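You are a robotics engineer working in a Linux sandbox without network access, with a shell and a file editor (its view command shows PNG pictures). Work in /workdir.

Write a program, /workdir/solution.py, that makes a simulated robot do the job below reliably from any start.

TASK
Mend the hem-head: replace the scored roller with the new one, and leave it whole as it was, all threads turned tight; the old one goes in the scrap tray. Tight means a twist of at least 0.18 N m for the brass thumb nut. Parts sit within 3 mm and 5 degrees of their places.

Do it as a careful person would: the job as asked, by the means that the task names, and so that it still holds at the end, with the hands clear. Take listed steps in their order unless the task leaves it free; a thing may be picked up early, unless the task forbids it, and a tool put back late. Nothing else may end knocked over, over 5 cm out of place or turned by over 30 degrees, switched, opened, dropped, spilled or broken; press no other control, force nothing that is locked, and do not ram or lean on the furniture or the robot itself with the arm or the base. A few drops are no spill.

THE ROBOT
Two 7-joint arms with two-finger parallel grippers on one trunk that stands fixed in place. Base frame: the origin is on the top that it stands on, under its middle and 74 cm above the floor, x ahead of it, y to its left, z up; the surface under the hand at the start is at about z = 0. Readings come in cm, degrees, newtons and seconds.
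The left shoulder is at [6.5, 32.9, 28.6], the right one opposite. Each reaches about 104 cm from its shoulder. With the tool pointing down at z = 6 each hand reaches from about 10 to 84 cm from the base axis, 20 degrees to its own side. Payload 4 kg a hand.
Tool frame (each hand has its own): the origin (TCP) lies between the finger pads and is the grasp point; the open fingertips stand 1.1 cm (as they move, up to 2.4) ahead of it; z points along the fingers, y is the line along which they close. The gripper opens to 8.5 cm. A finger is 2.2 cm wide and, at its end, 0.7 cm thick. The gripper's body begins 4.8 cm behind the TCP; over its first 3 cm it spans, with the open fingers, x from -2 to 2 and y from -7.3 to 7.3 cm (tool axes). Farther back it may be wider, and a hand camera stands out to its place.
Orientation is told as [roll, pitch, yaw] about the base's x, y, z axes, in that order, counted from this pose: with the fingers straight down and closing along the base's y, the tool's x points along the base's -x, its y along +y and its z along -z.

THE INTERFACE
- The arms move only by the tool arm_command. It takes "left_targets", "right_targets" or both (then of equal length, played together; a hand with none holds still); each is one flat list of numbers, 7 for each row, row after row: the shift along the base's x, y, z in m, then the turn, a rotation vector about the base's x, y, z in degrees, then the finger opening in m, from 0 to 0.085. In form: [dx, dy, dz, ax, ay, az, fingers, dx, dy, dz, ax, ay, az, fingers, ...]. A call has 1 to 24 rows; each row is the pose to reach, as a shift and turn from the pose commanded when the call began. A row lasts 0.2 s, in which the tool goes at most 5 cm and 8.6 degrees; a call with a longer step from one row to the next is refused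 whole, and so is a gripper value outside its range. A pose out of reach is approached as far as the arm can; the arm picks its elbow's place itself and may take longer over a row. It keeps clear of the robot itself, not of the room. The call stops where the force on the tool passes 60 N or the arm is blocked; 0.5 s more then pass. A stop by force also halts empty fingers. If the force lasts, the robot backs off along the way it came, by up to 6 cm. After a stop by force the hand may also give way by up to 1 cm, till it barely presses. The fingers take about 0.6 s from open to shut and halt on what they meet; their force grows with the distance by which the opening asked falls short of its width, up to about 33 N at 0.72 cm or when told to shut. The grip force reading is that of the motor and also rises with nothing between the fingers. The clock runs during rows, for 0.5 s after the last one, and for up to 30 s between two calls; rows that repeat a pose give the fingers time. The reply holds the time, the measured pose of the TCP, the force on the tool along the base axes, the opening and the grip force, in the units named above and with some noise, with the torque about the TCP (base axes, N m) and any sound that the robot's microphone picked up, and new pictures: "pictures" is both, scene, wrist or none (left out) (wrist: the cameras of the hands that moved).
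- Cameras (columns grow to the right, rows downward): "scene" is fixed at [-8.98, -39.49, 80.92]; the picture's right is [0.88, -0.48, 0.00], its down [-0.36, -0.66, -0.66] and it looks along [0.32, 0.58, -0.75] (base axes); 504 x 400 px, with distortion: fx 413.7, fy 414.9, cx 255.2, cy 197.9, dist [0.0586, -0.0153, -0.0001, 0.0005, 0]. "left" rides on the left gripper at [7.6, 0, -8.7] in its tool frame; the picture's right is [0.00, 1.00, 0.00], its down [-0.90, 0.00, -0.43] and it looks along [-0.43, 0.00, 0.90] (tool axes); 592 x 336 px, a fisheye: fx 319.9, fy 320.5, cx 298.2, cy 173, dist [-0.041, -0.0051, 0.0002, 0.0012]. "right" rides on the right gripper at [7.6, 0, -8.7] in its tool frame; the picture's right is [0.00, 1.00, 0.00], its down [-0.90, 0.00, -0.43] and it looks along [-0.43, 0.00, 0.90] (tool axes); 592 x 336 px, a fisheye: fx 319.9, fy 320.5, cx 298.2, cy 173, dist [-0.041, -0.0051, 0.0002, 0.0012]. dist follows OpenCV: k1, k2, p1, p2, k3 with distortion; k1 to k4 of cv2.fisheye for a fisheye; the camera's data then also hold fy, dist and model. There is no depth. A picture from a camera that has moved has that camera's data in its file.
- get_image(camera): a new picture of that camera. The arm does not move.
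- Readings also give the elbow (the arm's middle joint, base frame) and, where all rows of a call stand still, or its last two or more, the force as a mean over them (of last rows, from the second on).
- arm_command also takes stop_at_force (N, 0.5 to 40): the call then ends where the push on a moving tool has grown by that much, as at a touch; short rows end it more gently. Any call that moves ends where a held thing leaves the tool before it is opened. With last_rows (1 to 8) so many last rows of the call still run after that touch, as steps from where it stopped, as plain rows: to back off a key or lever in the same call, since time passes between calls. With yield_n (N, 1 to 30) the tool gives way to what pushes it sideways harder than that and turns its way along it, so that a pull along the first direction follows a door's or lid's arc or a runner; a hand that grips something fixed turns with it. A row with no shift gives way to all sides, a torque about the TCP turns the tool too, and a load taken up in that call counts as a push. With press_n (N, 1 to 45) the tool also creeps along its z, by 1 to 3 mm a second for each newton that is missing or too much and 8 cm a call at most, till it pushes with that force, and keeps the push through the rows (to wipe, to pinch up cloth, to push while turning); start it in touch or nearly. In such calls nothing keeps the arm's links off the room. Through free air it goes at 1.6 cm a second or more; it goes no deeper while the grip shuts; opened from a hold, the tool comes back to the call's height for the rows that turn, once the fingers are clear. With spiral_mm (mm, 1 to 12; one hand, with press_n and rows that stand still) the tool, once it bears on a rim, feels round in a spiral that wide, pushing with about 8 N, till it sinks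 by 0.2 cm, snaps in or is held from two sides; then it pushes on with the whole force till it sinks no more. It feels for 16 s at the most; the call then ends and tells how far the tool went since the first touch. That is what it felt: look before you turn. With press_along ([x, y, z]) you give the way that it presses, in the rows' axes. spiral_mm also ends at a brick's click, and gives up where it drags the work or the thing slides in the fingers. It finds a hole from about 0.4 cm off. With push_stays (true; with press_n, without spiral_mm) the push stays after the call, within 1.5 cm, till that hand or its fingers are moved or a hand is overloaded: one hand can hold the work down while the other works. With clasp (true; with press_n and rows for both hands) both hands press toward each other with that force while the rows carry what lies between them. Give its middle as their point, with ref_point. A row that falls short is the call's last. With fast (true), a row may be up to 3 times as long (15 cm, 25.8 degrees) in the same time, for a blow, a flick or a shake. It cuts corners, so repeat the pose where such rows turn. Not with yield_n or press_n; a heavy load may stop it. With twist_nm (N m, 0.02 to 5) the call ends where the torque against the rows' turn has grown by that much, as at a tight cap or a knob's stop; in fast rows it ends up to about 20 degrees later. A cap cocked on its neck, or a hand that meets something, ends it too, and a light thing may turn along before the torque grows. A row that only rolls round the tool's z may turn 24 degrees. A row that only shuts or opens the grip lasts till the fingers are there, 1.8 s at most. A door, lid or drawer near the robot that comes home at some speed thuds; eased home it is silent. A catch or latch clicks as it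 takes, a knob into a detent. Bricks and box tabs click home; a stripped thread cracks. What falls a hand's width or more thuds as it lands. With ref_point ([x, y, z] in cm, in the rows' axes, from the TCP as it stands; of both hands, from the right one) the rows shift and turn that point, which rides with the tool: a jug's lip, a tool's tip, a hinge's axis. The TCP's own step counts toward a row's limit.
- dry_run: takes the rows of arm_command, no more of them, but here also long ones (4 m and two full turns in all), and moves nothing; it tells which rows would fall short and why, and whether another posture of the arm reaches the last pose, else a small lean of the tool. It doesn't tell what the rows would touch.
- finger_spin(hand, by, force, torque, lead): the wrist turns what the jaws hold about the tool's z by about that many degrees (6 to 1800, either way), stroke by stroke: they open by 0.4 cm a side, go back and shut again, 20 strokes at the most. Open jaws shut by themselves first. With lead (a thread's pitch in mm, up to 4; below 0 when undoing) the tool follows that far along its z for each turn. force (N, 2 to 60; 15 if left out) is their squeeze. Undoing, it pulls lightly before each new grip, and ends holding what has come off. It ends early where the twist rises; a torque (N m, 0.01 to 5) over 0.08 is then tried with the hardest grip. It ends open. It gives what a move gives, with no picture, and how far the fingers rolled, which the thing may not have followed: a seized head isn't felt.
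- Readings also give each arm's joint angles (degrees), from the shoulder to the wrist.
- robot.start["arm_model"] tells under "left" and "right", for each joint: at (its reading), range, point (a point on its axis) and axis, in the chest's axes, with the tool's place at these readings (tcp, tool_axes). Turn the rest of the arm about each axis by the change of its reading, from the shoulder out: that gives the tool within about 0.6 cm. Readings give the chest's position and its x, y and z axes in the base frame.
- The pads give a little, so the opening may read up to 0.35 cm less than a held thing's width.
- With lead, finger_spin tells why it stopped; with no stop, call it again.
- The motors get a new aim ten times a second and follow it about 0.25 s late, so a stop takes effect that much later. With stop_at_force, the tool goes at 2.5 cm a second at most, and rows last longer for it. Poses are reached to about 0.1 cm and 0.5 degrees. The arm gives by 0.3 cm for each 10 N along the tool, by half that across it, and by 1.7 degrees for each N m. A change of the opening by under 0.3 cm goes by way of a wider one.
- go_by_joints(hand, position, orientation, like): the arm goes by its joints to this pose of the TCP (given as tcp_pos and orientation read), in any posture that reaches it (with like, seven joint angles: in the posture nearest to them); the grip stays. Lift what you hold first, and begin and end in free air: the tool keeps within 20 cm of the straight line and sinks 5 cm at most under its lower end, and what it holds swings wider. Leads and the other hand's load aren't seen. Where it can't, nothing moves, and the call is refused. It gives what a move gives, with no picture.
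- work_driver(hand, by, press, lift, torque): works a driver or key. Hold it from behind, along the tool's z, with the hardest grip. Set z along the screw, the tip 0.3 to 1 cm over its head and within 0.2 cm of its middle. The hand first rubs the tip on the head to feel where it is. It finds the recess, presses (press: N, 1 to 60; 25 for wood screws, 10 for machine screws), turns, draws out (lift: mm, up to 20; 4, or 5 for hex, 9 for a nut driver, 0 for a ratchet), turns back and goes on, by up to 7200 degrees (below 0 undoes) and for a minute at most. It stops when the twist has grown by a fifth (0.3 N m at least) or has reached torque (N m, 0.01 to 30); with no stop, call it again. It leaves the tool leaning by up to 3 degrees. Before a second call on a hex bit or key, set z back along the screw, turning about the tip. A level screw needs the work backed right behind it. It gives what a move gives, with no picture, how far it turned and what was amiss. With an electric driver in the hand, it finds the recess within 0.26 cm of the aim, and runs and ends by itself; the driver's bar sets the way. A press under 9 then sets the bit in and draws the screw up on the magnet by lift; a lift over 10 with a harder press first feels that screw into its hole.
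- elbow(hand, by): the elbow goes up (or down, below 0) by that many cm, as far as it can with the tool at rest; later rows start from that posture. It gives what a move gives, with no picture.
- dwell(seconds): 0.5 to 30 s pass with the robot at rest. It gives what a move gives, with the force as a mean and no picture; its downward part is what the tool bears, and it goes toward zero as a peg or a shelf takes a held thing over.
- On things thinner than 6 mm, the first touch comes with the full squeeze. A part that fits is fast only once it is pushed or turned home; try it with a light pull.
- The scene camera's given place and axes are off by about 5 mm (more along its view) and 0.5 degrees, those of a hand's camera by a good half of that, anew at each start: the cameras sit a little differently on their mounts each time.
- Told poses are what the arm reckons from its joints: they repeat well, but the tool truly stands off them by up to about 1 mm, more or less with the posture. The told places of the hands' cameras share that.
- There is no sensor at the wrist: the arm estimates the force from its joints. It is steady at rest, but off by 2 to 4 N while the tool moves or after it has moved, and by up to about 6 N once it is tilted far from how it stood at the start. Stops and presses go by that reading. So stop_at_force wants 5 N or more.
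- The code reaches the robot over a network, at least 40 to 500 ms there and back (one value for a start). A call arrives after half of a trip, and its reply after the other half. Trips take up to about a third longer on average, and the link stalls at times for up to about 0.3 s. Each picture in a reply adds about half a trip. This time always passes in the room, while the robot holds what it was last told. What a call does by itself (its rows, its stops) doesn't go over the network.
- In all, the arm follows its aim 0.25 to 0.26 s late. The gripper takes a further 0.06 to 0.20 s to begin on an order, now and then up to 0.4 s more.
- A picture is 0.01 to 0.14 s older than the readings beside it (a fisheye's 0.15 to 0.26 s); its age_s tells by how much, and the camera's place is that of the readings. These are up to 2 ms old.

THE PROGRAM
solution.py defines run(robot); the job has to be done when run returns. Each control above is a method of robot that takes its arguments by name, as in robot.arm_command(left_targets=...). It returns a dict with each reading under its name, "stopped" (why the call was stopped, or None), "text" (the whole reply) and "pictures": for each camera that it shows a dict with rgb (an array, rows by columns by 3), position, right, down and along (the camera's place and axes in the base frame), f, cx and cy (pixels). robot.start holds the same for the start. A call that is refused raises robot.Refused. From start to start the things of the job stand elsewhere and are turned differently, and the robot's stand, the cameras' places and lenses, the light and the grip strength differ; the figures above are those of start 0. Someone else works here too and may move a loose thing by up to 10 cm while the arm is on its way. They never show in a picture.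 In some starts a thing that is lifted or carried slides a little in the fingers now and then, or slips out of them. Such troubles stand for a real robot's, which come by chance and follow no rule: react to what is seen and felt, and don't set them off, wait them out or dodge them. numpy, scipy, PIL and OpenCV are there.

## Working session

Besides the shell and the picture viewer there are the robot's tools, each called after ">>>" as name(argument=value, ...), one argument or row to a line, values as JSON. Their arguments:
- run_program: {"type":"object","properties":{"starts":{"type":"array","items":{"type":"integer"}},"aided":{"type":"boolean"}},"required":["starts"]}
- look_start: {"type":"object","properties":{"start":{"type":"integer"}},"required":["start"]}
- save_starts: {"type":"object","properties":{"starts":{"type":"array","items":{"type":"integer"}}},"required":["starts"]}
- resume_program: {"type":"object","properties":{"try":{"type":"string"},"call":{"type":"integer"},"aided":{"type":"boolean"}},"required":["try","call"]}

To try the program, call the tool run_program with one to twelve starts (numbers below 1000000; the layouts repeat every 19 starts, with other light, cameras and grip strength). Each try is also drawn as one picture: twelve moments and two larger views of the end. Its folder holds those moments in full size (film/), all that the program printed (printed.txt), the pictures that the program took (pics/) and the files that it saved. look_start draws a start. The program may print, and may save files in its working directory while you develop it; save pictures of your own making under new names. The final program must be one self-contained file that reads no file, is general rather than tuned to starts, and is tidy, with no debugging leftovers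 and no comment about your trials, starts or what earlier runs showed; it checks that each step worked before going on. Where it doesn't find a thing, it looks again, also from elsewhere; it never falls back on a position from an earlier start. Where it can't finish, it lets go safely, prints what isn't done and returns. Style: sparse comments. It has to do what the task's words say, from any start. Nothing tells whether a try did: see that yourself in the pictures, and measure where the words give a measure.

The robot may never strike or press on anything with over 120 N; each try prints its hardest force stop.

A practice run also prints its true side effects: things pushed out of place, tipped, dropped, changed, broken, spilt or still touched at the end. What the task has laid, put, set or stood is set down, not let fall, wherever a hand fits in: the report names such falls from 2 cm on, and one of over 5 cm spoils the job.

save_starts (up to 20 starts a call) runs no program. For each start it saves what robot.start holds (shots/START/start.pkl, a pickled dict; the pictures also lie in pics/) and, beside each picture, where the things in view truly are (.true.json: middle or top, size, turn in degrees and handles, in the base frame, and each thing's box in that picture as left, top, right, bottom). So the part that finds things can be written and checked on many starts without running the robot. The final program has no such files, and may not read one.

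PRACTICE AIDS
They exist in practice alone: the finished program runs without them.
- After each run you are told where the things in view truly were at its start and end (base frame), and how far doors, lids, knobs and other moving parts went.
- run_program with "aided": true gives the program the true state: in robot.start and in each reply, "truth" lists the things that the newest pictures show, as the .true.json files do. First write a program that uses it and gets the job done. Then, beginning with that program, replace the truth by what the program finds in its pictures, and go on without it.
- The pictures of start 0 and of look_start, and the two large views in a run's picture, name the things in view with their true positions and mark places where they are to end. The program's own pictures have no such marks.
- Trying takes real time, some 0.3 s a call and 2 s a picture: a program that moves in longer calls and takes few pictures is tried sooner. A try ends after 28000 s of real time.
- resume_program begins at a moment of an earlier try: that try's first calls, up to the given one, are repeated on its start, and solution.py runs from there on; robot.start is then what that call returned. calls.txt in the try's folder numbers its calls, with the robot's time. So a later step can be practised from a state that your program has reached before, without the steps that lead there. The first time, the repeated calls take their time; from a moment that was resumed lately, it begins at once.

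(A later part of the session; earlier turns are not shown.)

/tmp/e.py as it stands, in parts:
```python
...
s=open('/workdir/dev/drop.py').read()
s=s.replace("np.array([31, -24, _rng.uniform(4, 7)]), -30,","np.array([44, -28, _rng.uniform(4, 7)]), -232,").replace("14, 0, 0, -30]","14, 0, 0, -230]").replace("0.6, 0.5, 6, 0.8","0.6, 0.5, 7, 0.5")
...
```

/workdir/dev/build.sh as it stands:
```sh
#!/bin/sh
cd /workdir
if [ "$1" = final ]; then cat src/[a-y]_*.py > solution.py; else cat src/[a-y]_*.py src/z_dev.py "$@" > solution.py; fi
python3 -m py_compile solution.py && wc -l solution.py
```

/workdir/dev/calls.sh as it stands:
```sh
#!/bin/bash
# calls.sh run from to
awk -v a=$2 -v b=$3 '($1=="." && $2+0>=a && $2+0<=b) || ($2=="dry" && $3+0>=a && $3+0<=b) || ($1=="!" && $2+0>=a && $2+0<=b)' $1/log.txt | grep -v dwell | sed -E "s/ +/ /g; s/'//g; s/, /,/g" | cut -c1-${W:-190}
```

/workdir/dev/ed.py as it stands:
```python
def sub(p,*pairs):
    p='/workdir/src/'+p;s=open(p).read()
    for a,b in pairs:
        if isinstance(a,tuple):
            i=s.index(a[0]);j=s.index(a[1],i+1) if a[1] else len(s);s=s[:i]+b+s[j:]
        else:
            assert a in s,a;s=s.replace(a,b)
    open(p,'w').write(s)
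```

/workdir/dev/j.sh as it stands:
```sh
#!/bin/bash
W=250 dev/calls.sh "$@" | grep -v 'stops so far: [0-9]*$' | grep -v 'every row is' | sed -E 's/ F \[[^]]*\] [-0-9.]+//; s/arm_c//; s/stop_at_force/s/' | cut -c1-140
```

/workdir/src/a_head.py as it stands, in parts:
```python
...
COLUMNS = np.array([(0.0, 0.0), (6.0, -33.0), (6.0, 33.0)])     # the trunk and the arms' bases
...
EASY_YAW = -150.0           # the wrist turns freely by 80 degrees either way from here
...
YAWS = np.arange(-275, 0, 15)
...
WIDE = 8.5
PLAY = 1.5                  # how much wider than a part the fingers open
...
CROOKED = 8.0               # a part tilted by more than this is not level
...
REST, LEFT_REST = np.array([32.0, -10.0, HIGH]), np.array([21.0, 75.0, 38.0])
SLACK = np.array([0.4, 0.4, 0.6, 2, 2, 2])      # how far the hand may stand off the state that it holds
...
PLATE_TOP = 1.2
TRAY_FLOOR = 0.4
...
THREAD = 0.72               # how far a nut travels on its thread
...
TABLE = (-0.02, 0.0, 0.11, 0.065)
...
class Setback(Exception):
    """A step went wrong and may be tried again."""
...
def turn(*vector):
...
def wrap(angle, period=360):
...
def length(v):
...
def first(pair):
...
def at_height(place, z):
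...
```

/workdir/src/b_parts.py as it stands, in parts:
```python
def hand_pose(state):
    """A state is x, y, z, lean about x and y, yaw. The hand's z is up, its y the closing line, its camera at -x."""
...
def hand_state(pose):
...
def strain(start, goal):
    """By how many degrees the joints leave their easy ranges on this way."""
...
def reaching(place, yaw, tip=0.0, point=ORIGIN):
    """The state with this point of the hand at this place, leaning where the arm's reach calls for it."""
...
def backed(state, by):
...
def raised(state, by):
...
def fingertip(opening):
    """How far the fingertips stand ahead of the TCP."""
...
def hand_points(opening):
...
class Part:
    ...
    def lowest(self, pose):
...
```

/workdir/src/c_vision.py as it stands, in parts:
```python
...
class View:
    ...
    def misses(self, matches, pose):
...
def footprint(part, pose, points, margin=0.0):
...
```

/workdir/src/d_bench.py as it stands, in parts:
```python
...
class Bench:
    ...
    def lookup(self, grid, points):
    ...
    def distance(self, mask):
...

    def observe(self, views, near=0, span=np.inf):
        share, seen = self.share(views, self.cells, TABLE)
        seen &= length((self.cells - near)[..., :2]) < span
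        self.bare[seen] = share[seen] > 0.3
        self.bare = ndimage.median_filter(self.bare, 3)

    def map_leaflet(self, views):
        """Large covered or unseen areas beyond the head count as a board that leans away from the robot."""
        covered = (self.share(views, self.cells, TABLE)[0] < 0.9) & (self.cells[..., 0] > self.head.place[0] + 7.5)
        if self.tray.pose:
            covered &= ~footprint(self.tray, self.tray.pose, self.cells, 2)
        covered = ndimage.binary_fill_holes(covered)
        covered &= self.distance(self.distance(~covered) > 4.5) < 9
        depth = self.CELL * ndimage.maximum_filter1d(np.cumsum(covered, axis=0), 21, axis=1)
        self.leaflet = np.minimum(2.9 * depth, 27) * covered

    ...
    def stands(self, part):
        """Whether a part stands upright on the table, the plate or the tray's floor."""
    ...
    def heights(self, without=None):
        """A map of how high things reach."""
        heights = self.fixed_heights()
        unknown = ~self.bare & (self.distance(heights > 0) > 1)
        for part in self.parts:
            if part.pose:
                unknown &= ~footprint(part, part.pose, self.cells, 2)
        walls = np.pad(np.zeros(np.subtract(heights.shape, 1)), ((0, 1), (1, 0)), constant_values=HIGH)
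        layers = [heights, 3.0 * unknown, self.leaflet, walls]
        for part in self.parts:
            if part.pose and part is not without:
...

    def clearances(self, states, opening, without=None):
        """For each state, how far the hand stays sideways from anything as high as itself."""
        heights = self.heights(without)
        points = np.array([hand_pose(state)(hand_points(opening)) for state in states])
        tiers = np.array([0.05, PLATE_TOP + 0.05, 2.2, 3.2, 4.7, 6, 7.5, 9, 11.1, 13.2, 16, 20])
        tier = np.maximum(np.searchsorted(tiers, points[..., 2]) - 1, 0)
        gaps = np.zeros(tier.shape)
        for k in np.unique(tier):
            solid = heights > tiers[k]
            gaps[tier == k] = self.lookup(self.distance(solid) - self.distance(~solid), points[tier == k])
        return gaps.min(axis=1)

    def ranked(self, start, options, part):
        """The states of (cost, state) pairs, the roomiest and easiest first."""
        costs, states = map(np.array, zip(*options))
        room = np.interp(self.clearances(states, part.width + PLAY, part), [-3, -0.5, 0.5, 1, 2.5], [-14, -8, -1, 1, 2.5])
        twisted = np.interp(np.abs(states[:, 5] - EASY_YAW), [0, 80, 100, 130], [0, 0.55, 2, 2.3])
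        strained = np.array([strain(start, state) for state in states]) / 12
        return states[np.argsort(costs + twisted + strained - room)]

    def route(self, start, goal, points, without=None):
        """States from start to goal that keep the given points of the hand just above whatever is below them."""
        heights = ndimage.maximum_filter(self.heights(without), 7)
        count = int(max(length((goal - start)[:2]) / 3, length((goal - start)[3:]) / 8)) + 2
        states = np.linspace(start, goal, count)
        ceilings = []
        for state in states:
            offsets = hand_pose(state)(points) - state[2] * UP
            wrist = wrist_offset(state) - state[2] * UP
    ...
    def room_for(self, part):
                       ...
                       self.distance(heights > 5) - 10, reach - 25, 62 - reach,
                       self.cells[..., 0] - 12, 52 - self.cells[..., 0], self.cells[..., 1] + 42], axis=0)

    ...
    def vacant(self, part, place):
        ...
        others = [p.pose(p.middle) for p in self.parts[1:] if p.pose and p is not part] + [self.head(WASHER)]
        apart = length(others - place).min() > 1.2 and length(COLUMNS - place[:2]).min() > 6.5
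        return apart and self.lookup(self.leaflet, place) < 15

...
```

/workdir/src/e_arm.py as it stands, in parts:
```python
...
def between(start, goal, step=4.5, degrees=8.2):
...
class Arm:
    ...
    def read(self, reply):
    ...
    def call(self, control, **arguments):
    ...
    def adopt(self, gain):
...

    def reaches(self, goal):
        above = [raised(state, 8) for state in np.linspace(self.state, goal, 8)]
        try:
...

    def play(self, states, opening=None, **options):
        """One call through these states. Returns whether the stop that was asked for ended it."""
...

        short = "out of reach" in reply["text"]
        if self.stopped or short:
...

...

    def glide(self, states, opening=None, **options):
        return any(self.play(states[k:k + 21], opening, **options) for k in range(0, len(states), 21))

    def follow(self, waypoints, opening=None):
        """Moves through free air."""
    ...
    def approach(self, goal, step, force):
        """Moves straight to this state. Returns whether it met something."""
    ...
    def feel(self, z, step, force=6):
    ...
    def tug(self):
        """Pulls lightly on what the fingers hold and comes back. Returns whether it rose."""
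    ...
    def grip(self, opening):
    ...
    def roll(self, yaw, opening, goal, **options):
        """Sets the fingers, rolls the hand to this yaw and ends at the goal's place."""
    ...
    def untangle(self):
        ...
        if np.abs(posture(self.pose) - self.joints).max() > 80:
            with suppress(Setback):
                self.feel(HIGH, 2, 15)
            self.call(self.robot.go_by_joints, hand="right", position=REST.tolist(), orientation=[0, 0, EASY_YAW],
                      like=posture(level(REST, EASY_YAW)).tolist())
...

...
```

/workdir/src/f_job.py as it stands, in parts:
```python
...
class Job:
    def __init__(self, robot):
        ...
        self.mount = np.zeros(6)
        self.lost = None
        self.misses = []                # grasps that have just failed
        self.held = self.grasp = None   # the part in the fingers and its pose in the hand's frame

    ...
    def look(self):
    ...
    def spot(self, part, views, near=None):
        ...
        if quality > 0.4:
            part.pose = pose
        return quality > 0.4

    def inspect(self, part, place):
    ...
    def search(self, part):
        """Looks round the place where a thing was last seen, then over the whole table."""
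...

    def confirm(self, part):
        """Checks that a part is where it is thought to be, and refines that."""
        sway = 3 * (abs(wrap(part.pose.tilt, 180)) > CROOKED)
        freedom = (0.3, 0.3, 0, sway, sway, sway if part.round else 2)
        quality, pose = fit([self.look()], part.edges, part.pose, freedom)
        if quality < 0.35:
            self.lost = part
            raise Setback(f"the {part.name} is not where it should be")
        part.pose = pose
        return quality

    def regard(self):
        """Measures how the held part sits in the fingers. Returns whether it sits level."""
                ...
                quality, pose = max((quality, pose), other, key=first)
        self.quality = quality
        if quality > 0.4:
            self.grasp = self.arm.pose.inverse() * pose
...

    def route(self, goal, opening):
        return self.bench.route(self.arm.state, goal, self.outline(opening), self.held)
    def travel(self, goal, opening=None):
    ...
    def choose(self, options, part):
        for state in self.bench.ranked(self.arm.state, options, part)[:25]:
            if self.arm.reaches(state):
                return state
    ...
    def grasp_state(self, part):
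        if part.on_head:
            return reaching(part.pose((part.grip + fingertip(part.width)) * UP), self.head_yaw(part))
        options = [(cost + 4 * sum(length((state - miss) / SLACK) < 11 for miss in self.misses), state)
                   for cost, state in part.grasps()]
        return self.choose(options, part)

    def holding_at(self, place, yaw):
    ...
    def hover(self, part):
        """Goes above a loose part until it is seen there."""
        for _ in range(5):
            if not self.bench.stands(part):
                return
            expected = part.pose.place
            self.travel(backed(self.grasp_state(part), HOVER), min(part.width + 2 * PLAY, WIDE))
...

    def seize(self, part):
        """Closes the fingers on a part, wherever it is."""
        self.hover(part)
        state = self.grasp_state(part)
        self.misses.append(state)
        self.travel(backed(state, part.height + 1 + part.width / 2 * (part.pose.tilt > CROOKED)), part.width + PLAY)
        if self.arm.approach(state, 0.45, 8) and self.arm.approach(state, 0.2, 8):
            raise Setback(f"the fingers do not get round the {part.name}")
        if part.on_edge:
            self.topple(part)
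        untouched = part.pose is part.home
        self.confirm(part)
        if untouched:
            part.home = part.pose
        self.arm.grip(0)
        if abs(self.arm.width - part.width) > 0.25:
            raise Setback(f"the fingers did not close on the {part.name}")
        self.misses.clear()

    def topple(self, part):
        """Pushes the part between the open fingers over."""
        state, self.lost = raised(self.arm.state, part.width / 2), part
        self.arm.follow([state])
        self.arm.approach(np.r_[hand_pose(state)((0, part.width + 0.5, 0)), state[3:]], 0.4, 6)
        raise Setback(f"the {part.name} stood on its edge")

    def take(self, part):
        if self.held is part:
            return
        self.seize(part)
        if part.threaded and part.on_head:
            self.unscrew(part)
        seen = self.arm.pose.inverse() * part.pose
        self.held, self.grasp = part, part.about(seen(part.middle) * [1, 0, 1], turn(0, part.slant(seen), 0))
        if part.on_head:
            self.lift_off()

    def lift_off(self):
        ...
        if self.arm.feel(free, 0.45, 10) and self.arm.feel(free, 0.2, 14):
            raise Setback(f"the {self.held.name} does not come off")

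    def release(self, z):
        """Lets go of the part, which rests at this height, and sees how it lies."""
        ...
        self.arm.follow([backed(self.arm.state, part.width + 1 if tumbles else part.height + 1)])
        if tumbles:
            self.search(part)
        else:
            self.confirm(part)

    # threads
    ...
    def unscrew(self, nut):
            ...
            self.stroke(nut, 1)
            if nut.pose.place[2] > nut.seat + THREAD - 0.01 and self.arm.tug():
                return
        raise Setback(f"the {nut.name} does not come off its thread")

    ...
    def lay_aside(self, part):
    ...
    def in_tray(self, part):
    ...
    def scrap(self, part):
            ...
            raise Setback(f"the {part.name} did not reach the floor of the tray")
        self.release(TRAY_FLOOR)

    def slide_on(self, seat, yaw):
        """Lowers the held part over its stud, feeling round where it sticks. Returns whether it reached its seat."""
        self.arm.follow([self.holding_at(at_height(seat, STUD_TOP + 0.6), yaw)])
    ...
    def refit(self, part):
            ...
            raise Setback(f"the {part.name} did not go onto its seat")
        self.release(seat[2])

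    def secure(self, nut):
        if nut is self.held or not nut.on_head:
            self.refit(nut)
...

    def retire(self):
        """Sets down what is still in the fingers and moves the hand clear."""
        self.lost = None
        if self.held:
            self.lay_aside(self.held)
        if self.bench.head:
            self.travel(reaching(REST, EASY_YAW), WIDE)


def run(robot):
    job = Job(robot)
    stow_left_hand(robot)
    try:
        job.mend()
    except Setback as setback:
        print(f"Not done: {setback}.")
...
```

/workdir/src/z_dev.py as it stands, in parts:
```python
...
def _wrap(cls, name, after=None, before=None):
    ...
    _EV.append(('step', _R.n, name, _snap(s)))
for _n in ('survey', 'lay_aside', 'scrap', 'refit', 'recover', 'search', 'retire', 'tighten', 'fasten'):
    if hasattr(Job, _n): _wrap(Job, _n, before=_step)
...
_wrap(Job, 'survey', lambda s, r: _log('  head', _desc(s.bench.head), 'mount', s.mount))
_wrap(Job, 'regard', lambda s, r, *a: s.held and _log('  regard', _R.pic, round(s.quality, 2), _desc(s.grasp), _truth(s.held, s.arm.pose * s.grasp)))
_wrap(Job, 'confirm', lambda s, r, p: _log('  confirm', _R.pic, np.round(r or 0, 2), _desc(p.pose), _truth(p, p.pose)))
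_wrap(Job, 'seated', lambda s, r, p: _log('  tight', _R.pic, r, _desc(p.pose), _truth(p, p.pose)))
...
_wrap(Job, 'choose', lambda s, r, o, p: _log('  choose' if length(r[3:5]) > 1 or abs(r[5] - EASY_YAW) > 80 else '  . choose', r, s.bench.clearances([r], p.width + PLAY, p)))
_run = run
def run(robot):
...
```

```bash
cd /workdir && dev/j.sh runs/020_start6 700 735 | cut -c1-170; echo; dev/j.sh runs/020_start2 183 236 | cut -c1-150
```

```text
 . 701  1239.3 [21.53,-1.75,2.77] [-0.1,-0.1,-149.9] w 2.76 31.8 j [63,35,-1,125,1,20,-34] 
 . 702  1242.1 [19.16,23.28,16.72] [-0.1,-0.1,-149.8] w 2.76 31.5 j [76,43,-1,69,1,68,-47] 
 . 705  {s: 10} 1245.0 [19.08,23.21,15.98] [-0.1,-0.2,-149.8] w 2.76 31.9 j [77,43,0,70,0,67,-46] 
 . 707  1250.2 [32.88,-33.67,8.7] [2.3,-33.7,-83.9] w 2.76 31.5 j [40,30,7,136,47,38,20] 
 . 708  1251.2 [33.61,-36.54,8.66] [0.3,-35.5,-80.2] w 2.76 31.8 j [37,31,10,137,53,37,22] 
 . 711  1253.6 [33.54,-36.49,5.72] [0.2,-35.5,-80.2] w 2.76 31.9 j [39,37,12,138,58,31,14] 
 . 712  {s: 6} 1255.6 [33.6,-36.49,3.22] [0.2,-35.5,-80.1] w 2.76 32.0 j [41,42,15,138,64,26,8] 
 . 713  {s: 6} 1257.5 [33.59,-36.45,2.61] [0.3,-35.5,-80.2] w 2.76 31.5 j [41,44,15,138,65,25,6] STOP
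 . 714  1258.5 [33.59,-36.46,2.6] [0.3,-35.5,-80.2] w 4.47 0.1 j [41,44,15,138,65,25,6] 
 . 715  1259.3 [33.37,-34.83,4.94] [0.4,-35.4,-80.2] w 4.47 0.1 j [41,39,10,137,57,32,13] 
 . 718  1261.2 [33.34,-34.86,4.92] [0.3,-35.5,-80.2] w 4.47 0.1 j [41,39,10,137,56,32,13] 
 . 719  {s: 15} 1263.2 [33.03,-33.15,7.28] [0.3,-35.4,-80.1] w 4.47 0.1 j [41,34,6,135,50,38,18] 
 . 721  1266.8 [33.92,-37.84,8.69] [0.1,-0.1,-120.1] w 5.95 0.0 j [-22,22,-15,134,13,26,56] 
 . 725  1271.7 [33.0,-34.82,4.91] [-0.4,-40.3,-74.7] w 4.47 0.1 j [51,42,17,139,59,30,10] 
 . 726  {s: 8} 1273.7 [33.47,-36.6,2.84] [-0.4,-40.2,-74.7] w 4.47 0.1 j [52,48,23,140,67,23,3] 
 . 729  1276.0 [33.44,-36.52,2.88] [-0.2,-39.8,-74.8] w 2.76 31.8 j [52,48,23,140,68,22,3] 
 . 731  1281.0 [42.1,-35.9,17.03] [-0.7,-18.4,-140.7] w 2.76 31.8 j [18,28,20,102,2,66,39] 
 . 732  1283.9 [46.25,-35.42,23.13] [-6.2,-28.0,-174.2] w 2.76 31.6 j [9,39,24,74,-12,98,20] STOP
 ! 732 the right wrist leant on something,up to 59 N | hardest press of base,trunk or arm so far: 44 N | stops so far: 1 | stopped in row 12
 . 733  {s: 15} 1285.0 [45.86,-35.35,23.4] [-6.4,-28.8,-174.0] w 2.76 31.8 j [9,39,24,74,-11,99,20] STOP
 ! 733 the right wrist leant on something,up to 66 N | hardest press of base,trunk or arm so far: 66 N | stops so far: 2 | stopped in row 3 
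 . 735  1286.0 [45.79,-35.35,22.61] [-6.5,-28.9,-174.1] w 2.76 32.1 j [8,39,24,75,-12,98,20] STOP
 ! 735 the right wrist leant on something,up to 22 N | hardest press of base,trunk or arm so far: 66 N | stops so far: 3 | stopped in row 2 

 . 184  360.1 [27.22,11.28,25.38] [-0.1,0.1,115.0] w 8.47 0.1 j [77,28,21,81,-10,73,-121] 
 . 187  364.8 [27.21,11.24,24.28] [0.0,0.0,-159.9] w 8.47 0.1 j [64,28,0,82,0,70,-44] 
 . 190  369.4 [27.22,11.27,25.4] [0.1,-0.1,-74.9] w 8.47 0.1 j [53,28,-18,80,9,73,33] 
 . 194  378.9 [27.16,11.2,8.56] [-0.1,-0.1,-102.8] w 6.0 0.1 j [58,40,-10,95,9,47,5] 
 . 197  383.1 [27.27,11.18,25.41] [0.0,0.1,-75.0] w 8.47 0.0 j [52,29,-20,80,10,73,33] 
 . 200  387.8 [27.24,11.28,24.3] [-0.2,-0.1,-160.3] w 8.47 0.1 j [65,28,1,82,-1,70,-44] 
 . 203  392.6 [27.15,11.2,25.42] [-0.1,0.0,115.1] w 8.47 0.1 j [77,27,20,82,-9,72,-121] 
 . 206  401.6 [27.16,11.21,25.42] [-0.1,0.0,115.2] w 8.47 0.1 j [77,27,20,82,-9,72,-121] 
 . 209  406.2 [27.2,11.19,24.28] [0.3,0.1,-160.0] w 8.47 0.0 j [65,28,1,82,0,70,-44] 
 . 212  410.9 [27.24,11.2,25.37] [0.1,-0.2,-75.2] w 8.47 0.1 j [52,29,-19,80,10,73,32] 
 . 216  419.7 [27.18,11.23,4.71] [0.0,-0.2,-102.9] w 4.48 0.1 j [58,43,-9,96,10,41,5] 
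 . 217  {s: 8} 421.3 [27.19,11.23,3.65] [0.0,-0.1,-102.9] w 4.52 0.0 j [58,44,-9,97,10,40,4] STOP
 . 218  {s: 8} 423.0 [27.19,11.25,3.37] [-0.1,-0.1,-102.9] w 4.52 0.2 j [58,45,-9,96,10,40,4] STOP
 . 219  424.0 [27.17,11.26,3.37] [-0.1,-0.1,-102.8] w 6.0 0.1 j [58,45,-9,97,10,40,4] 
 . 220  {s: 15} 426.1 [27.24,11.28,6.38] [-0.1,0.0,-102.9] w 6.0 0.0 j [58,42,-10,96,10,44,5] 
 . 222  428.9 [27.22,11.22,8.52] [-0.1,-0.2,-102.9] w 6.0 0.2 j [57,40,-11,95,10,47,5] 
 . 226  433.5 [27.3,11.06,4.83] [0.0,0.2,-102.9] w 4.52 0.1 j [58,43,-10,97,10,41,5] 
 . 227  {s: 8} 435.3 [27.29,11.09,3.37] [-0.1,0.2,-102.9] w 4.52 0.2 j [58,45,-9,97,10,39,4] STOP
 . 228  {s: 8} 436.8 [27.28,11.11,3.37] [-0.1,0.2,-102.9] w 4.52 0.1 j [58,45,-9,97,10,39,4] STOP
 . 229  437.8 [27.26,11.12,3.37] [0.0,0.2,-102.8] w 6.0 0.1 j [58,45,-9,97,10,39,4] 
 . 230  {s: 15} 439.6 [27.19,11.04,6.38] [-0.1,0.2,-102.9] w 6.0 0.1 j [58,42,-10,96,10,43,5] 
 . 232  442.6 [27.92,14.15,26.36] [-0.1,-26.3,-103.1] w 6.0 0.1 j [69,54,6,35,1,117,13] 
 ! 232 right hand out of reach,approached as far as the arm can: row 9 (row 9: joint 6 at its end (1 is at the shoulder); short by 0.5 cm an
 . 233  443.5 [27.92,14.15,26.32] [-0.1,-26.4,-103.1] w 6.0 0.0 j [69,54,6,35,1,117,13] 
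 . 234  {s: 15} 444.5 [27.95,14.26,26.68] [0.4,-26.1,-103.3] w 6.0 0.0 j [69,54,6,34,1,118,12] 
 ! 234 right hand out of reach,approached as far as the arm can: row 2 (row 2: joint 6 at its end (1 is at the shoulder); short by 0.6 cm an
 . dry 235 right hand would fall short: row 1,2,3 (row 1: joint 6 at its end (1 is at the shoulder); short by 7.6 cm and 0.0 degrees; anothe
 . dry 236 right hand would fall short: row 1,2 (row 1: joint 6 at its end (1 is at the shoulder); short by 7.6 cm and 0.0 degrees; another 
```

```bash
cd /workdir && cp -r src src_v2 && cat > /tmp/e1.py <<'E'
exec(open('/workdir/dev/ed.py').read())
sub('e_arm.py',
(("    def reaches(self, goal):","    def play("),'''    def reaches(self, waypoints):
        rows = self.rows(waypoints[::-1][::len(waypoints) // 20 + 1][::-1])
        try:
            return "short" not in self.robot.dry_run(right_targets=rows)["text"]
        except self.robot.Refused:
            return False

'''),
(("        short = \"out of reach\"","    def glide("),'''        way = [self.state, *states]
        fault = "a pose is out of reach" if "out of reach" in reply["text"] else "" if options else self.stopped
        if self.stopped or fault:
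            path = np.concatenate([np.linspace(a, b, 60) for a, b in zip(way, states)])
            reached = length((path - hand_state(self.pose)) / SLACK).argmin()
            way = [*way[:reached // 60 + 1], path[reached]]
        self.state = np.array(way[-1], float)
        self.adopt(np.abs(hand_state(self.pose) - self.state) > SLACK)
        if "press_n" in options:
            self.adopt(np.array(["spiral_mm" in options] * 2 + [1, 0, 0, 0]))

        if gripping and self.width < 0.5:
            raise Setback("the part left the fingers")
        if fault:
            self.call(self.robot.arm_command, right_targets=self.rows(way[:-5:-1]))
            self.adopt(1)
            raise Setback(fault)
        return bool(self.stopped)

'''))
sub('d_bench.py',
(("    def observe(","    def map_leaflet"),'''    def near_parts(self):
        return np.any([footprint(part, part.pose, self.cells, 2) for part in self.parts if part.pose], axis=0)

    def observe(self, views, near=0, span=np.inf):
        share, seen = self.share(views, self.cells, TABLE)
        seen &= (length((self.cells - near)[..., :2]) < span) & ~(self.bare & self.near_parts())
        self.bare[seen] = share[seen] > 0.3
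        self.bare = ndimage.median_filter(self.bare, 3)

'''),
(("        unknown = ~self.bare","        walls ="),'''        unknown = ~self.bare & ~self.near_parts() & (self.distance(heights > 0) > 1)
'''),
(("    def clearances(","    def route("),'''    def clearances(self, states, opening, without=None):
        """For each state, how far the fingertips and the rest of the hand stay sideways from anything as high."""
        heights, hand = self.heights(without), hand_points(opening)
        points = np.array([hand_pose(state)(hand) for state in states])
        tiers = np.array([0.05, PLATE_TOP + 0.05, 2.2, 3.2, 4.7, 6, 7.5, 9, 11.1, 13.2, 16, 20])
        tier = np.maximum(np.searchsorted(tiers, points[..., 2]) - 1, 0)
        gaps = np.zeros(tier.shape)
        for k in np.unique(tier):
            solid = heights > tiers[k]
            gaps[tier == k] = self.lookup(self.distance(solid) - self.distance(~solid), points[tier == k])
        return gaps[:, hand[:, 2] < 5].min(axis=1), gaps[:, hand[:, 2] >= 5].min(axis=1)

    def ranked(self, start, options, part):
        """Those states of (cost, state) pairs that have room for the hand, the roomiest and easiest first."""
        costs, states = map(np.array, zip(*options))
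        fingers, body = self.clearances(states, part.width + PLAY, part)
        room = np.interp(np.minimum(fingers, body), [-3, -0.5, 0.5, 1, 2.5], [-14, -8, -1, 1, 2.5])
        twisted = np.interp(np.abs(states[:, 5] - EASY_YAW), [0, 80, 100, 130], [0, 0.55, 2, 2.3])
        strained = np.array([strain(start, state) for state in states]) / 12
        return [states[k] for k in np.argsort(costs + twisted + strained - room) if body[k] > 0]

    def way_out(self, part):
        """The short shift, across it if it is long, that brings a part farthest from the things round it."""
        room = self.distance(self.heights(part) > part.lowest(part.pose) + 0.5)
        shifts = [4 * turn(0, 0, part.pose.yaw + yaw)[:, 1] for yaw in range(0, 360, 20 if part.round else 180)]
        return max(shifts, key=lambda shift: self.lookup(room, part.pose(part.middle) + shift))

'''),
("self.cells[..., 1] + 42], axis=0)","self.cells[..., 1] + 40], axis=0)"),
("length(COLUMNS - place[:2]).min() > 6.5\n","length(COLUMNS - place[:2]).min() > 6.5\n"),
("        return apart and self.lookup(self.leaflet, place) < 15","        return apart and place[0] > 0 and self.lookup(self.leaflet, place) < 15"),
)
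sub('f_job.py',
("        self.lost = None\n        self.misses","        self.lost = self.inspected = None\n        self.misses"),
("        part.pose = pose\n        return True\n","        part.pose, self.inspected = pose, part\n        return True\n"),
(("    def confirm(","    def regard("),'''    def confirm(self, part):
        """Refines the pose of a part. Returns whether it lies as it is thought to."""
        sway = 3 * (abs(wrap(part.pose.tilt, 180)) > CROOKED)
        freedom = (0.3, 0.3, 0, sway, sway, sway if part.round else 2)
        quality, pose = fit([self.look()], part.edges, part.pose, freedom)
        if quality < (0.35 if part is self.inspected else 0.5):
            return False
        part.pose = pose
        return True

'''),
("        self.quality = quality\n",""),
("    def route(self, goal, opening):","    def route(self, goal, opening=None):"),
("if self.arm.reaches(state):","if self.arm.reaches(self.route(state)):"),
("            if not self.bench.stands(part):\n                return\n","            if part is self.inspected or not self.bench.stands(part):\n                return\n"),
(("    def seize(","    def take("),'''    def seize(self, part):
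        """Closes the fingers on a part, wherever it is."""
        self.hover(part)
        if part.on_edge or len(self.misses) % 2 and part.lowest(part.pose) < PLATE_TOP + 0.3:
            self.drag(part)
        state = self.grasp_state(part)
        self.travel(backed(state, part.height + 1 + part.width / 2 * (part.pose.tilt > CROOKED)), part.width + PLAY)
        if self.arm.approach(state, 0.45, 8) and self.arm.approach(state, 0.2, 8):
            self.misses.append(state)
            raise Setback(f"the fingers do not get round the {part.name}")
        untouched = part.pose is part.home
        if not self.confirm(part):
            self.lost = part
            raise Setback(f"the {part.name} is not where it should be")
        if untouched:
            part.home = part.pose
        self.arm.grip(0)
        self.inspected = None
        if abs(self.arm.width - part.width) > 0.25:
            self.misses.append(state)
            self.lost = part
            raise Setback(f"the fingers did not close on the {part.name}")
        self.misses.clear()

    def drag(self, part):
        """Draws a part that lies badly out into the open, with the tips of the shut fingers."""
        arm, middle = self.arm, part.pose(part.middle)
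        top = at_height(middle, 2 * middle[2] - part.lowest(part.pose) + fingertip(0))
        self.travel(raised(self.choose([(0, reaching(top, yaw)) for yaw in YAWS], part), 1))
        arm.grip(0)
        if arm.feel(middle[2] + fingertip(0), 0.2):
            arm.play(between(arm.state, arm.state + np.r_[self.bench.way_out(part), 0, 0, 0], 0.3), press_n=6)
        arm.follow([raised(arm.state, 3)])
        self.search(part)

'''),
('''        if tumbles:
            self.search(part)
        else:
            self.confirm(part)
''','''        if tumbles or not self.confirm(part):
            self.search(part)
'''),
('''            if nut.pose.place[2] > nut.seat + THREAD - 0.01 and self.arm.tug():
                return
''','''            if nut.pose.place[2] > nut.seat + THREAD - 0.01 and self.arm.tug():
                return
'''),
('''            raise Setback(f"the {self.held.name} does not come off")
''','''            raise Setback(f"the {self.held.name} does not come off")
'''),
("        self.release(TRAY_FLOOR)\n",'''        self.release(TRAY_FLOOR)
        if not self.in_tray(part):
            raise Setback(f"the {part.name} did not stay in the tray")
'''),
("        self.release(seat[2])\n",'''        self.release(seat[2])
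        if not part.on_head or part.pose.place[2] > seat[2] + 0.4:
            raise Setback(f"the {part.name} did not stay on its seat")
'''),
('''        with suppress(Setback):
            arm.approach(backed(arm.state, 3), 0.5, 15)
''',''),
(("    def retire(","def run("),'''    def retire(self):
        """Sets down what is still in the fingers and moves the hand clear."""
        self.lost = None
        if self.held:
            with suppress(Setback):
                self.lay_aside(self.held)
        if self.held:
            self.arm.feel(0, 0.4)
            self.held = None
            self.arm.grip(min(self.arm.width + PLAY, WIDE))
        if self.bench.head:
            self.travel(reaching(REST, EASY_YAW), WIDE)


'''),
)
sub('z_dev.py',
("round(s.quality, 2)","round(max(_Q), 2)"),
("np.round(r or 0, 2)","round(_Q[-1], 2)"),
("_run = run","""_Q = []; _fit = fit
def fit(*a, **k):
    r = _fit(*a, **k); _Q.append(r[0]); return r
_wrap(Job, 'regard', before=lambda *a: _Q.clear())
_run = run"""),
("'tighten', 'fasten'","'drag', 'fasten'"),
)
E
python3 /tmp/e1.py && dev/build.sh
```

```text
1388 solution.py
```

```bash
cd /workdir && cat > /tmp/e2.py <<'E'
exec(open('/workdir/dev/ed.py').read())
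sub('f_job.py',
('''        if part.on_head:
            self.lift_off()

''','''        if part.on_head:
            self.lift_off()
            if part.threaded:
                self.arm.roll(EASY_YAW, 0, self.arm.state)

'''))
E
python3 /tmp/e2.py && dev/build.sh
```

```text
1390 solution.py
```

>>> run_program(
  starts=[4,2,5,12,15,19,20,21],
  aided=true,
)

```text
start 4: the program ran to its end; ended at 961 s after 466 calls; force stops 0; side effects: none; picture: runs/021_start4/film.png
truly, at the start (base frame, cm): new roller middle [5.8, 14.2, 1.0], turned 132.0 degrees; bevelled pre-hem roller middle [19.0, 26.0, 9.0], turned -90.0 degrees; blue bearing bridge middle [19.0, 29.6, 10.6], turned -90.0 degrees; brass thumb nut middle [19.0, 26.0, 12.1], turned -90.0 degrees; brass thumb nut middle [19.0, 33.2, 12.1], turned -90.0 degrees; scored roller middle [19.0, 26.0, 5.9], turned -90.0 degrees; scrap tray top [17.0, -0.3, 0.4], turned 58.0 degrees; leaflet middle [44.1, 31.3, 13.3], turned -85.0 degrees; scrap tray middle [17.0, -0.3, 1.4], turned 58.0 degrees
truly, at the end (base frame, cm): new roller middle [19.0, 26.0, 5.9], turned 132.0 degrees; bevelled pre-hem roller middle [19.0, 26.0, 9.0], turned -95.0 degrees; blue bearing bridge middle [19.0, 29.7, 10.6], turned -90.0 degrees; brass thumb nut middle [19.0, 26.0, 12.1], turned -119.0 degrees; brass thumb nut middle [19.0, 33.2, 12.1], turned -130.0 degrees; scored roller middle [17.0, -0.2, 1.4], turned -5.0 degrees; scrap tray top [17.0, -0.3, 0.4], turned 58.0 degrees; scrap tray middle [17.0, -0.3, 1.4], turned 58.0 degrees
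calls 466 t 960.9 cpu 11

start 2: the program ran to its end; ended at 932 s after 493 calls; force stops 0; side effects: none; picture: runs/021_start2/film.png
truly, at the start (base frame, cm): new roller middle [24.1, -3.2, 1.0], turned -87.0 degrees; bevelled pre-hem roller middle [19.0, 16.0, 9.0], turned -90.0 degrees; blue bearing bridge middle [19.0, 19.6, 10.6], turned -90.0 degrees; brass thumb nut middle [19.0, 16.0, 12.1], turned -90.0 degrees; brass thumb nut middle [19.0, 23.2, 12.1], turned -90.0 degrees; scored roller middle [19.0, 16.0, 5.9], turned -90.0 degrees; scrap tray top [11.0, -16.0, 0.4], turned -90.0 degrees; leaflet middle [41.7, 25.1, 13.3], turned -104.0 degrees; scrap tray middle [11.0, -16.0, 1.4], turned -90.0 degrees
truly, at the end (base frame, cm): new roller middle [19.0, 16.0, 5.9], turned -45.0 degrees; bevelled pre-hem roller middle [19.0, 16.0, 9.0], turned -96.0 degrees; blue bearing bridge middle [19.0, 19.6, 10.6], turned -91.0 degrees; brass thumb nut middle [19.0, 16.0, 12.1], turned -123.0 degrees; brass thumb nut middle [19.0, 23.2, 12.1], turned -149.0 degrees; scored roller middle [11.1, -16.0, 1.4], turned -95.0 degrees; scrap tray top [11.0, -16.0, 0.4], turned -90.0 degrees; scrap tray middle [11.0, -16.0, 1.4], turned -90.0 degrees; leaflet middle [41.7, 25.1, 13.3], turned -104.0 degrees
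Trying again: the part left the fingers.
calls 493 t 931.7 cpu 19

start 5: the program ran to its end; ended at 819 s after 464 calls; force stops 0; side effects: none; picture: runs/021_start5/film.png
truly, at the start (base frame, cm): new roller middle [10.7, -1.6, 1.0], turned -69.0 degrees; bevelled pre-hem roller middle [19.0, 16.0, 9.0], turned -90.0 degrees; blue bearing bridge middle [19.0, 19.6, 10.6], turned -90.0 degrees; brass thumb nut middle [19.0, 16.0, 12.1], turned -90.0 degrees; brass thumb nut middle [19.0, 23.2, 12.1], turned -90.0 degrees; scored roller middle [19.0, 16.0, 5.9], turned -90.0 degrees; scrap tray top [11.0, -16.0, 0.4], turned -90.0 degrees; leaflet middle [50.6, 11.0, 13.3], turned -87.0 degrees
truly, at the end (base frame, cm): new roller middle [19.0, 16.0, 5.9], turned -39.0 degrees; bevelled pre-hem roller middle [19.0, 16.0, 9.0], turned -80.0 degrees; blue bearing bridge middle [19.0, 19.6, 10.6], turned -90.0 degrees; brass thumb nut middle [19.0, 16.0, 12.1], turned -138.0 degrees; brass thumb nut middle [19.0, 23.2, 12.1], turned -137.0 degrees; scored roller middle [11.0, -15.9, 1.4], turned -95.0 degrees; scrap tray top [11.0, -16.0, 0.4], turned -90.0 degrees; leaflet middle [50.6, 11.0, 13.3], turned -87.0 degrees; scrap tray middle [11.0, -16.0, 1.4], turned -90.0 degrees
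calls 464 t 818.8 cpu 11

start 12: the program ran to its end; ended at 1081 s after 515 calls; force stops 0; side effects: none; picture: runs/021_start12/film.png
truly, at the start (base frame, cm): new roller middle [15.4, 6.2, 1.0], turned -122.0 degrees; bevelled pre-hem roller middle [19.0, 16.0, 9.0], turned -90.0 degrees; blue bearing bridge middle [19.0, 19.6, 10.6], turned -90.0 degrees; brass thumb nut middle [19.0, 16.0, 12.1], turned -90.0 degrees; brass thumb nut middle [19.0, 23.2, 12.1], turned -90.0 degrees; scored roller middle [19.0, 16.0, 5.9], turned -90.0 degrees; scrap tray top [20.2, -11.7, 0.4], turned -116.0 degrees; leaflet middle [51.6, 16.2, 13.3], turned -89.0 degrees
truly, at the end (base frame, cm): new roller middle [19.0, 16.0, 5.9], turned -97.0 degrees; bevelled pre-hem roller middle [19.0, 16.1, 9.0], turned -96.0 degrees; blue bearing bridge middle [19.1, 19.6, 10.6], turned -90.0 degrees; brass thumb nut middle [19.0, 16.0, 12.1], turned -137.0 degrees; brass thumb nut middle [19.0, 23.2, 12.1], turned -137.0 degrees; scored roller middle [20.3, -11.8, 1.4], turned -115.0 degrees; scrap tray top [20.2, -11.7, 0.4], turned -116.0 degrees; scrap tray middle [20.2, -11.7, 1.4], turned -116.0 degrees; leaflet middle [51.6, 16.2, 13.3], turned -89.0 degrees
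Trying again: the part left the fingers.
calls 515 t 1081.0 cpu 20

start 15: the program ran to its end; ended at 912 s after 471 calls; force stops 0; side effects: none; picture: runs/021_start15/film.png
truly, at the start (base frame, cm): new roller middle [32.8, 5.3, 1.0], turned -79.0 degrees; bevelled pre-hem roller middle [19.0, 16.0, 9.0], turned -90.0 degrees; blue bearing bridge middle [19.0, 19.6, 10.6], turned -90.0 degrees; brass thumb nut middle [19.0, 16.0, 12.1], turned -90.0 degrees; brass thumb nut middle [19.0, 23.2, 12.1], turned -90.0 degrees; scored roller middle [19.0, 16.0, 5.9], turned -90.0 degrees; scrap tray top [11.0, -16.0, 0.4], turned -90.0 degrees; leaflet middle [49.3, 13.1, 13.3], turned -89.0 degrees
truly, at the end (base frame, cm): new roller middle [19.0, 16.0, 5.9], turned -4.0 degrees; bevelled pre-hem roller middle [19.0, 16.0, 9.0], turned -80.0 degrees; blue bearing bridge middle [19.0, 19.6, 10.6], turned -90.0 degrees; brass thumb nut middle [19.0, 16.0, 12.1], turned -131.0 degrees; brass thumb nut middle [19.0, 23.2, 12.1], turned -135.0 degrees; scored roller middle [10.9, -16.0, 1.4], turned -80.0 degrees; scrap tray top [11.0, -16.0, 0.4], turned -90.0 degrees; leaflet middle [49.3, 13.1, 13.3], turned -89.0 degrees; scrap tray middle [11.0, -16.0, 1.4], turned -90.0 degrees
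calls 471 t 911.5 cpu 11

start 19: the program ran to its end; ended at 927 s after 471 calls; force stops 0; side effects: none; picture: runs/021_start19/film.png
truly, at the start (base frame, cm): new roller middle [30.9, 7.9, 1.0], turned -179.0 degrees; bevelled pre-hem roller middle [19.0, 6.0, 9.0], turned -90.0 degrees; blue bearing bridge middle [19.0, 9.6, 10.6], turned -90.0 degrees; brass thumb nut middle [19.0, 6.0, 12.1], turned -90.0 degrees; brass thumb nut middle [19.0, 13.2, 12.1], turned -90.0 degrees; scored roller middle [19.0, 6.0, 5.9], turned -90.0 degrees; scrap tray top [13.3, -12.7, 0.4], turned -91.0 degrees; leaflet middle [49.3, 12.5, 13.3], turned -92.0 degrees
truly, at the end (base frame, cm): new roller middle [19.0, 6.0, 5.9], turned 166.0 degrees; bevelled pre-hem roller middle [19.0, 6.0, 9.0], turned -96.0 degrees; blue bearing bridge middle [19.0, 9.6, 10.6], turned -90.0 degrees; brass thumb nut middle [19.0, 6.0, 12.1], turned -135.0 degrees; brass thumb nut middle [19.0, 13.2, 12.1], turned -135.0 degrees; scored roller middle [13.4, -12.9, 1.4], turned -155.0 degrees; scrap tray top [13.3, -12.7, 0.4], turned -91.0 degrees; leaflet middle [49.3, 12.5, 13.3], turned -92.0 degrees; scrap tray middle [13.3, -12.7, 1.4], turned -91.0 degrees
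calls 471 t 926.8 cpu 12

start 20: the program ran to its end; ended at 1077 s after 563 calls; force stops 0; side effects: none; picture: runs/021_start20/film.png
truly, at the start (base frame, cm): new roller middle [32.5, 15.6, 1.0], turned 160.0 degrees; bevelled pre-hem roller middle [19.0, 16.0, 9.0], turned -90.0 degrees; blue bearing bridge middle [19.0, 19.6, 10.6], turned -90.0 degrees; brass thumb nut middle [19.0, 16.0, 12.1], turned -90.0 degrees; brass thumb nut middle [19.0, 23.2, 12.1], turned -90.0 degrees; scored roller middle [19.0, 16.0, 5.9], turned -90.0 degrees; scrap tray top [11.0, -16.0, 0.4], turned -90.0 degrees; leaflet middle [52.2, 19.9, 13.3], turned -90.0 degrees
truly, at the end (base frame, cm): new roller middle [19.0, 16.0, 5.9], turned 131.0 degrees; bevelled pre-hem roller middle [19.0, 16.0, 9.0], turned -78.0 degrees; blue bearing bridge middle [19.0, 19.6, 10.6], turned -90.0 degrees; brass thumb nut middle [19.0, 16.0, 12.1], turned 30.0 degrees; brass thumb nut middle [19.0, 23.2, 12.1], turned -131.0 degrees; scored roller middle [10.8, -15.9, 1.4], turned -80.0 degrees; scrap tray top [11.0, -16.0, 0.4], turned -90.0 degrees; scrap tray middle [11.0, -16.0, 1.4], turned -90.0 degrees; leaflet middle [52.2, 19.9, 13.3], turned -90.0 degrees
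Trying again: the part left the fingers.
Trying again: the part left the fingers.
calls 563 t 1076.7 cpu 41

start 21: the program ran to its end; ended at 1052 s after 566 calls; force stops 0; side effects: none; picture: runs/021_start21/film.png
truly, at the start (base frame, cm): new roller middle [24.1, -3.2, 1.0], turned -87.0 degrees; bronze spacer middle [19.0, 16.0, 7.5], turned -90.0 degrees; bevelled pre-hem roller middle [19.0, 16.0, 9.0], turned -90.0 degrees; blue bearing bridge middle [19.0, 19.6, 10.6], turned -90.0 degrees; brass thumb nut middle [19.0, 16.0, 12.1], turned -90.0 degrees; brass thumb nut middle [19.0, 23.2, 12.1], turned -90.0 degrees; scored roller middle [19.0, 16.0, 5.9], turned -90.0 degrees; scrap tray top [11.0, -16.0, 0.4], turned -90.0 degrees; leaflet middle [41.7, 25.1, 13.3], turned -104.0 degrees
truly, at the end (base frame, cm): new roller middle [19.0, 16.0, 5.9], turned -12.0 degrees; bronze spacer middle [19.0, 16.0, 7.5], turned -86.0 degrees; bevelled pre-hem roller middle [19.0, 16.0, 9.0], turned -80.0 degrees; blue bearing bridge middle [19.0, 19.6, 10.6], turned -90.0 degrees; brass thumb nut middle [19.0, 16.0, 12.1], turned -132.0 degrees; brass thumb nut middle [19.0, 23.2, 12.1], turned 53.0 degrees; scored roller middle [10.9, -15.9, 1.4], turned -80.0 degrees; scrap tray top [11.0, -16.0, 0.4], turned -90.0 degrees; scrap tray middle [11.0, -16.0, 1.4], turned -90.0 degrees; leaflet middle [41.7, 25.1, 13.3], turned -104.0 degrees
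Trying again: the part left the fingers.
Trying again: stopped in row 1 (right hand): the held thing left the tool; the commanded pose is now the measured one.
calls 566 t 1051.5 cpu 47
```

```bash
cd /workdir; MAX=22 python3 dev/rep.py 'runs/021*' | cut -c1-190; grep -h tight runs/021_start2[01]/log.txt
```

```text
## runs/021_start2
  refit shaft nut | ! 326 stopped in row 7 (right hand): the held thing left the tool
  search shaft nut | fallen 337 shaft nut 0.82 [16.06 -4.14 0.9 ] T 0 err [ 0.06 -0.04 -0. ] true [16.0, -4.1, 0.9] tilt 0 yaw -83.0
## runs/021_start4
  lay_aside shaft  | regard 154 0.7 [-0.21 -0.04 -2.55] [0. 3.5 0. ] err [ 0.22 -0.03 0.22] true [14.0, 13.0, 6.9] tilt 0 yaw -154.0
  lay_aside shaft  | lower gap 0.25
## runs/021_start5
  survey | find 32 new roller 0.82 [10.57 -1.81 0. ] [0. 0. 0.] err [-0.13 -0.21 0. ] true [10.7, -1.6, 1.0] tilt 0 yaw -69.0
## runs/021_start12
  refit new roller | ! 245 stopped in row 7 (right hand): the held thing left the tool
  search new rolle | fallen 256 new roller 0.8 [ 9.23 -1.17 1. ] T 0 err [ 0.03 -0.07 0. ] true [9.2, -1.1, 1.0] tilt 0 yaw -81.0
  refit new roller | choose [ 9.53 -1.13 3.14 -0. 20. -180. ] (array([2.12]), array([3.5]))
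  lay_aside new ro | choose [ 34.84 -12.12 3.17 6.77 18.61 -200. ] (array([4.03]), array([4.27]))
## runs/021_start15
## runs/021_start19
## runs/021_start20
  search shaft nut | fallen 336 shaft nut 0.67 [21.14 -3.12 0.9 ] T 180 err [-0.06 -0.22 0. ] true [21.2, -2.9, 0.9] tilt 180 yaw 84.0
  search shaft nut | fallen 345 shaft nut 0.58 [21.14 -2.97 0.9 ] T 180 err [-0.06 -0.07 0. ] true [21.2, -2.9, 0.9] tilt 180 yaw 84.0
  refit shaft nut | choose [ 21.72 -3.53 2.86 27.72 28.84 -223.87] (array([2.06]), array([11.5]))
  refit shaft nut | confirm 351 0.61 [21. -2.78 1.8 ] [180. 0. 1.1] err [-0.2 0.12 0. ] true [21.2, -2.9, 0.9] tilt 180 yaw 84.0
  lay_aside shaft  | choose [ 44.57 -18.29 1.79 -55.92 -46.92 -230. ] (array([8.86]), array([6.02]))
  lay_aside shaft  | ! 354 stopped in row 8 (right hand): the held thing left the tool
  search shaft nut | fallen 364 shaft nut 0.74 [21.58 -5.84 0.9 ] T 180 err [-0.12 -0.04 0. ] true [21.7, -5.8, 0.9] tilt 180 yaw 95.0
  search shaft nut | fallen 374 shaft nut 0.58 [21.6 -5.87 0.9 ] T 180 err [-0.1 -0.07 0. ] true [21.7, -5.8, 0.9] tilt 180 yaw 95.0
  refit shaft nut | choose [ 22.3 -5.47 2.86 -19.92 34.69 -150.14] (array([3.04]), array([6.]))
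  refit shaft nut | confirm 380 0.66 [21.4 -5.96 1.8 ] [180. 0. -0.1] err [-0.3 -0.16 0. ] true [21.7, -5.8, 0.9] tilt 180 yaw 95.0
  lay_aside shaft  | choose [ 44.57 -18.3 1.79 -55.92 -46.92 -230. ] (array([8.86]), array([6.02]))
  lay_aside shaft  | lower gap 0.70
  search shaft nut | fallen 405 shaft nut 0.7 [ 44.73 -18.95 0.9 ] T 0 err [-0.07 -0.05 0. ] true [44.8, -18.9, 0.9] tilt 0 yaw 58.0
## runs/021_start21
  lay_aside shaft  | regard 154 0.82 [ 0.28 0.02 -2.79] [-0. -0.4 0. ] err [-0.02 -0.05 -0.04] true [16.4, -4.1, 6.9] tilt 0 yaw -80.0
  refit post nut | ! 405 stopped in row 11 (right hand): the held thing left the tool
  search post nut | fallen 417 post nut 0.34 [18.11 15. 10.39] T 10 err [-0.89 -1. -1.71] true [19.0, 16.0, 12.1] tilt 0 yaw -132.0
  search post nut | find 438 post nut 0.78 [23.23 -3.11 0. ] [0. 0. 0.] err [0.03 0.39 0. ] true [23.2, -3.5, 0.9] tilt 180 yaw 115.0
  search post nut | find 438 post nut 0.0
  search post nut | find 438 post nut 0.83 [23.55 -3.23 0. ] [0. 0. 0.] err [0.35 0.27 0. ] true [23.2, -3.5, 0.9] tilt 180 yaw 115.0
  search post nut | find 438 post nut 0.79 [23.69 -3.56 0. ] [0. 0. 0.] err [ 0.49 -0.06 0. ] true [23.2, -3.5, 0.9] tilt 180 yaw 115.0
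  search post nut | find 438 post nut 0.78 [23.46 -3.27 0. ] [0. 0. 0.] err [0.26 0.23 0. ] true [23.2, -3.5, 0.9] tilt 180 yaw 115.0
  search post nut | find 438 post nut 0.72 [23.33 -2.97 0. ] [0. 0. 0.] err [0.13 0.53 0. ] true [23.2, -3.5, 0.9] tilt 180 yaw 115.0
  search post nut | fallen 448 post nut 0.71 [23.34 -3.44 0.9 ] T 180 err [0.14 0.06 0. ] true [23.2, -3.5, 0.9] tilt 180 yaw 115.0
  refit post nut | choose [ 24.02 -3.78 2.86 16.59 36.4 -204.5 ] (array([4.3]), array([2.69]))
  refit post nut | confirm 463 0.59 [23.11 -3.37 1.8 ] [180. 0. 5.5] err [-0.09 0.13 0. ] true [23.2, -3.5, 0.9] tilt 180 yaw 115.0
  lay_aside post n | choose [ 35.6 -15.33 1.79 -55.92 -46.92 -230. ] (array([8.5]), array([3.54]))
  lay_aside post n | ! 471 stopped in row 1 (right hand): the held thing left the tool
  search post nut | fallen 484 post nut 0.75 [ 36.57 -15.35 0.9 ] T 0 err [ 0.07 0.05 -0. ] true [36.5, -15.4, 0.9] tilt 0 yaw 78.0
  tight 483 True [18.97 15.98 11.2 ] [ 0.  -0.  89.7] err [-0.03 -0.02 -0.  ] true [19.0, 16.0, 12.1] tilt 0 yaw 30.0
  tight 560 True [18.97 23.21 11.24] [ 0.  -0.  89.7] err [-0.03  0.01  0.04] true [19.0, 23.2, 12.1] tilt 0 yaw -131.0
  tight 392 True [19.07 16.02 11.2 ] [ 0.  -0.  89.8] err [ 0.07  0.02 -0.  ] true [19.0, 16.0, 12.1] tilt 0 yaw -132.0
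  tight 563 True [19.05 23.24 11.24] [ 0.  -0.  89.8] err [0.05 0.04 0.04] true [19.0, 23.2, 12.1] tilt 0 yaw 53.0
```

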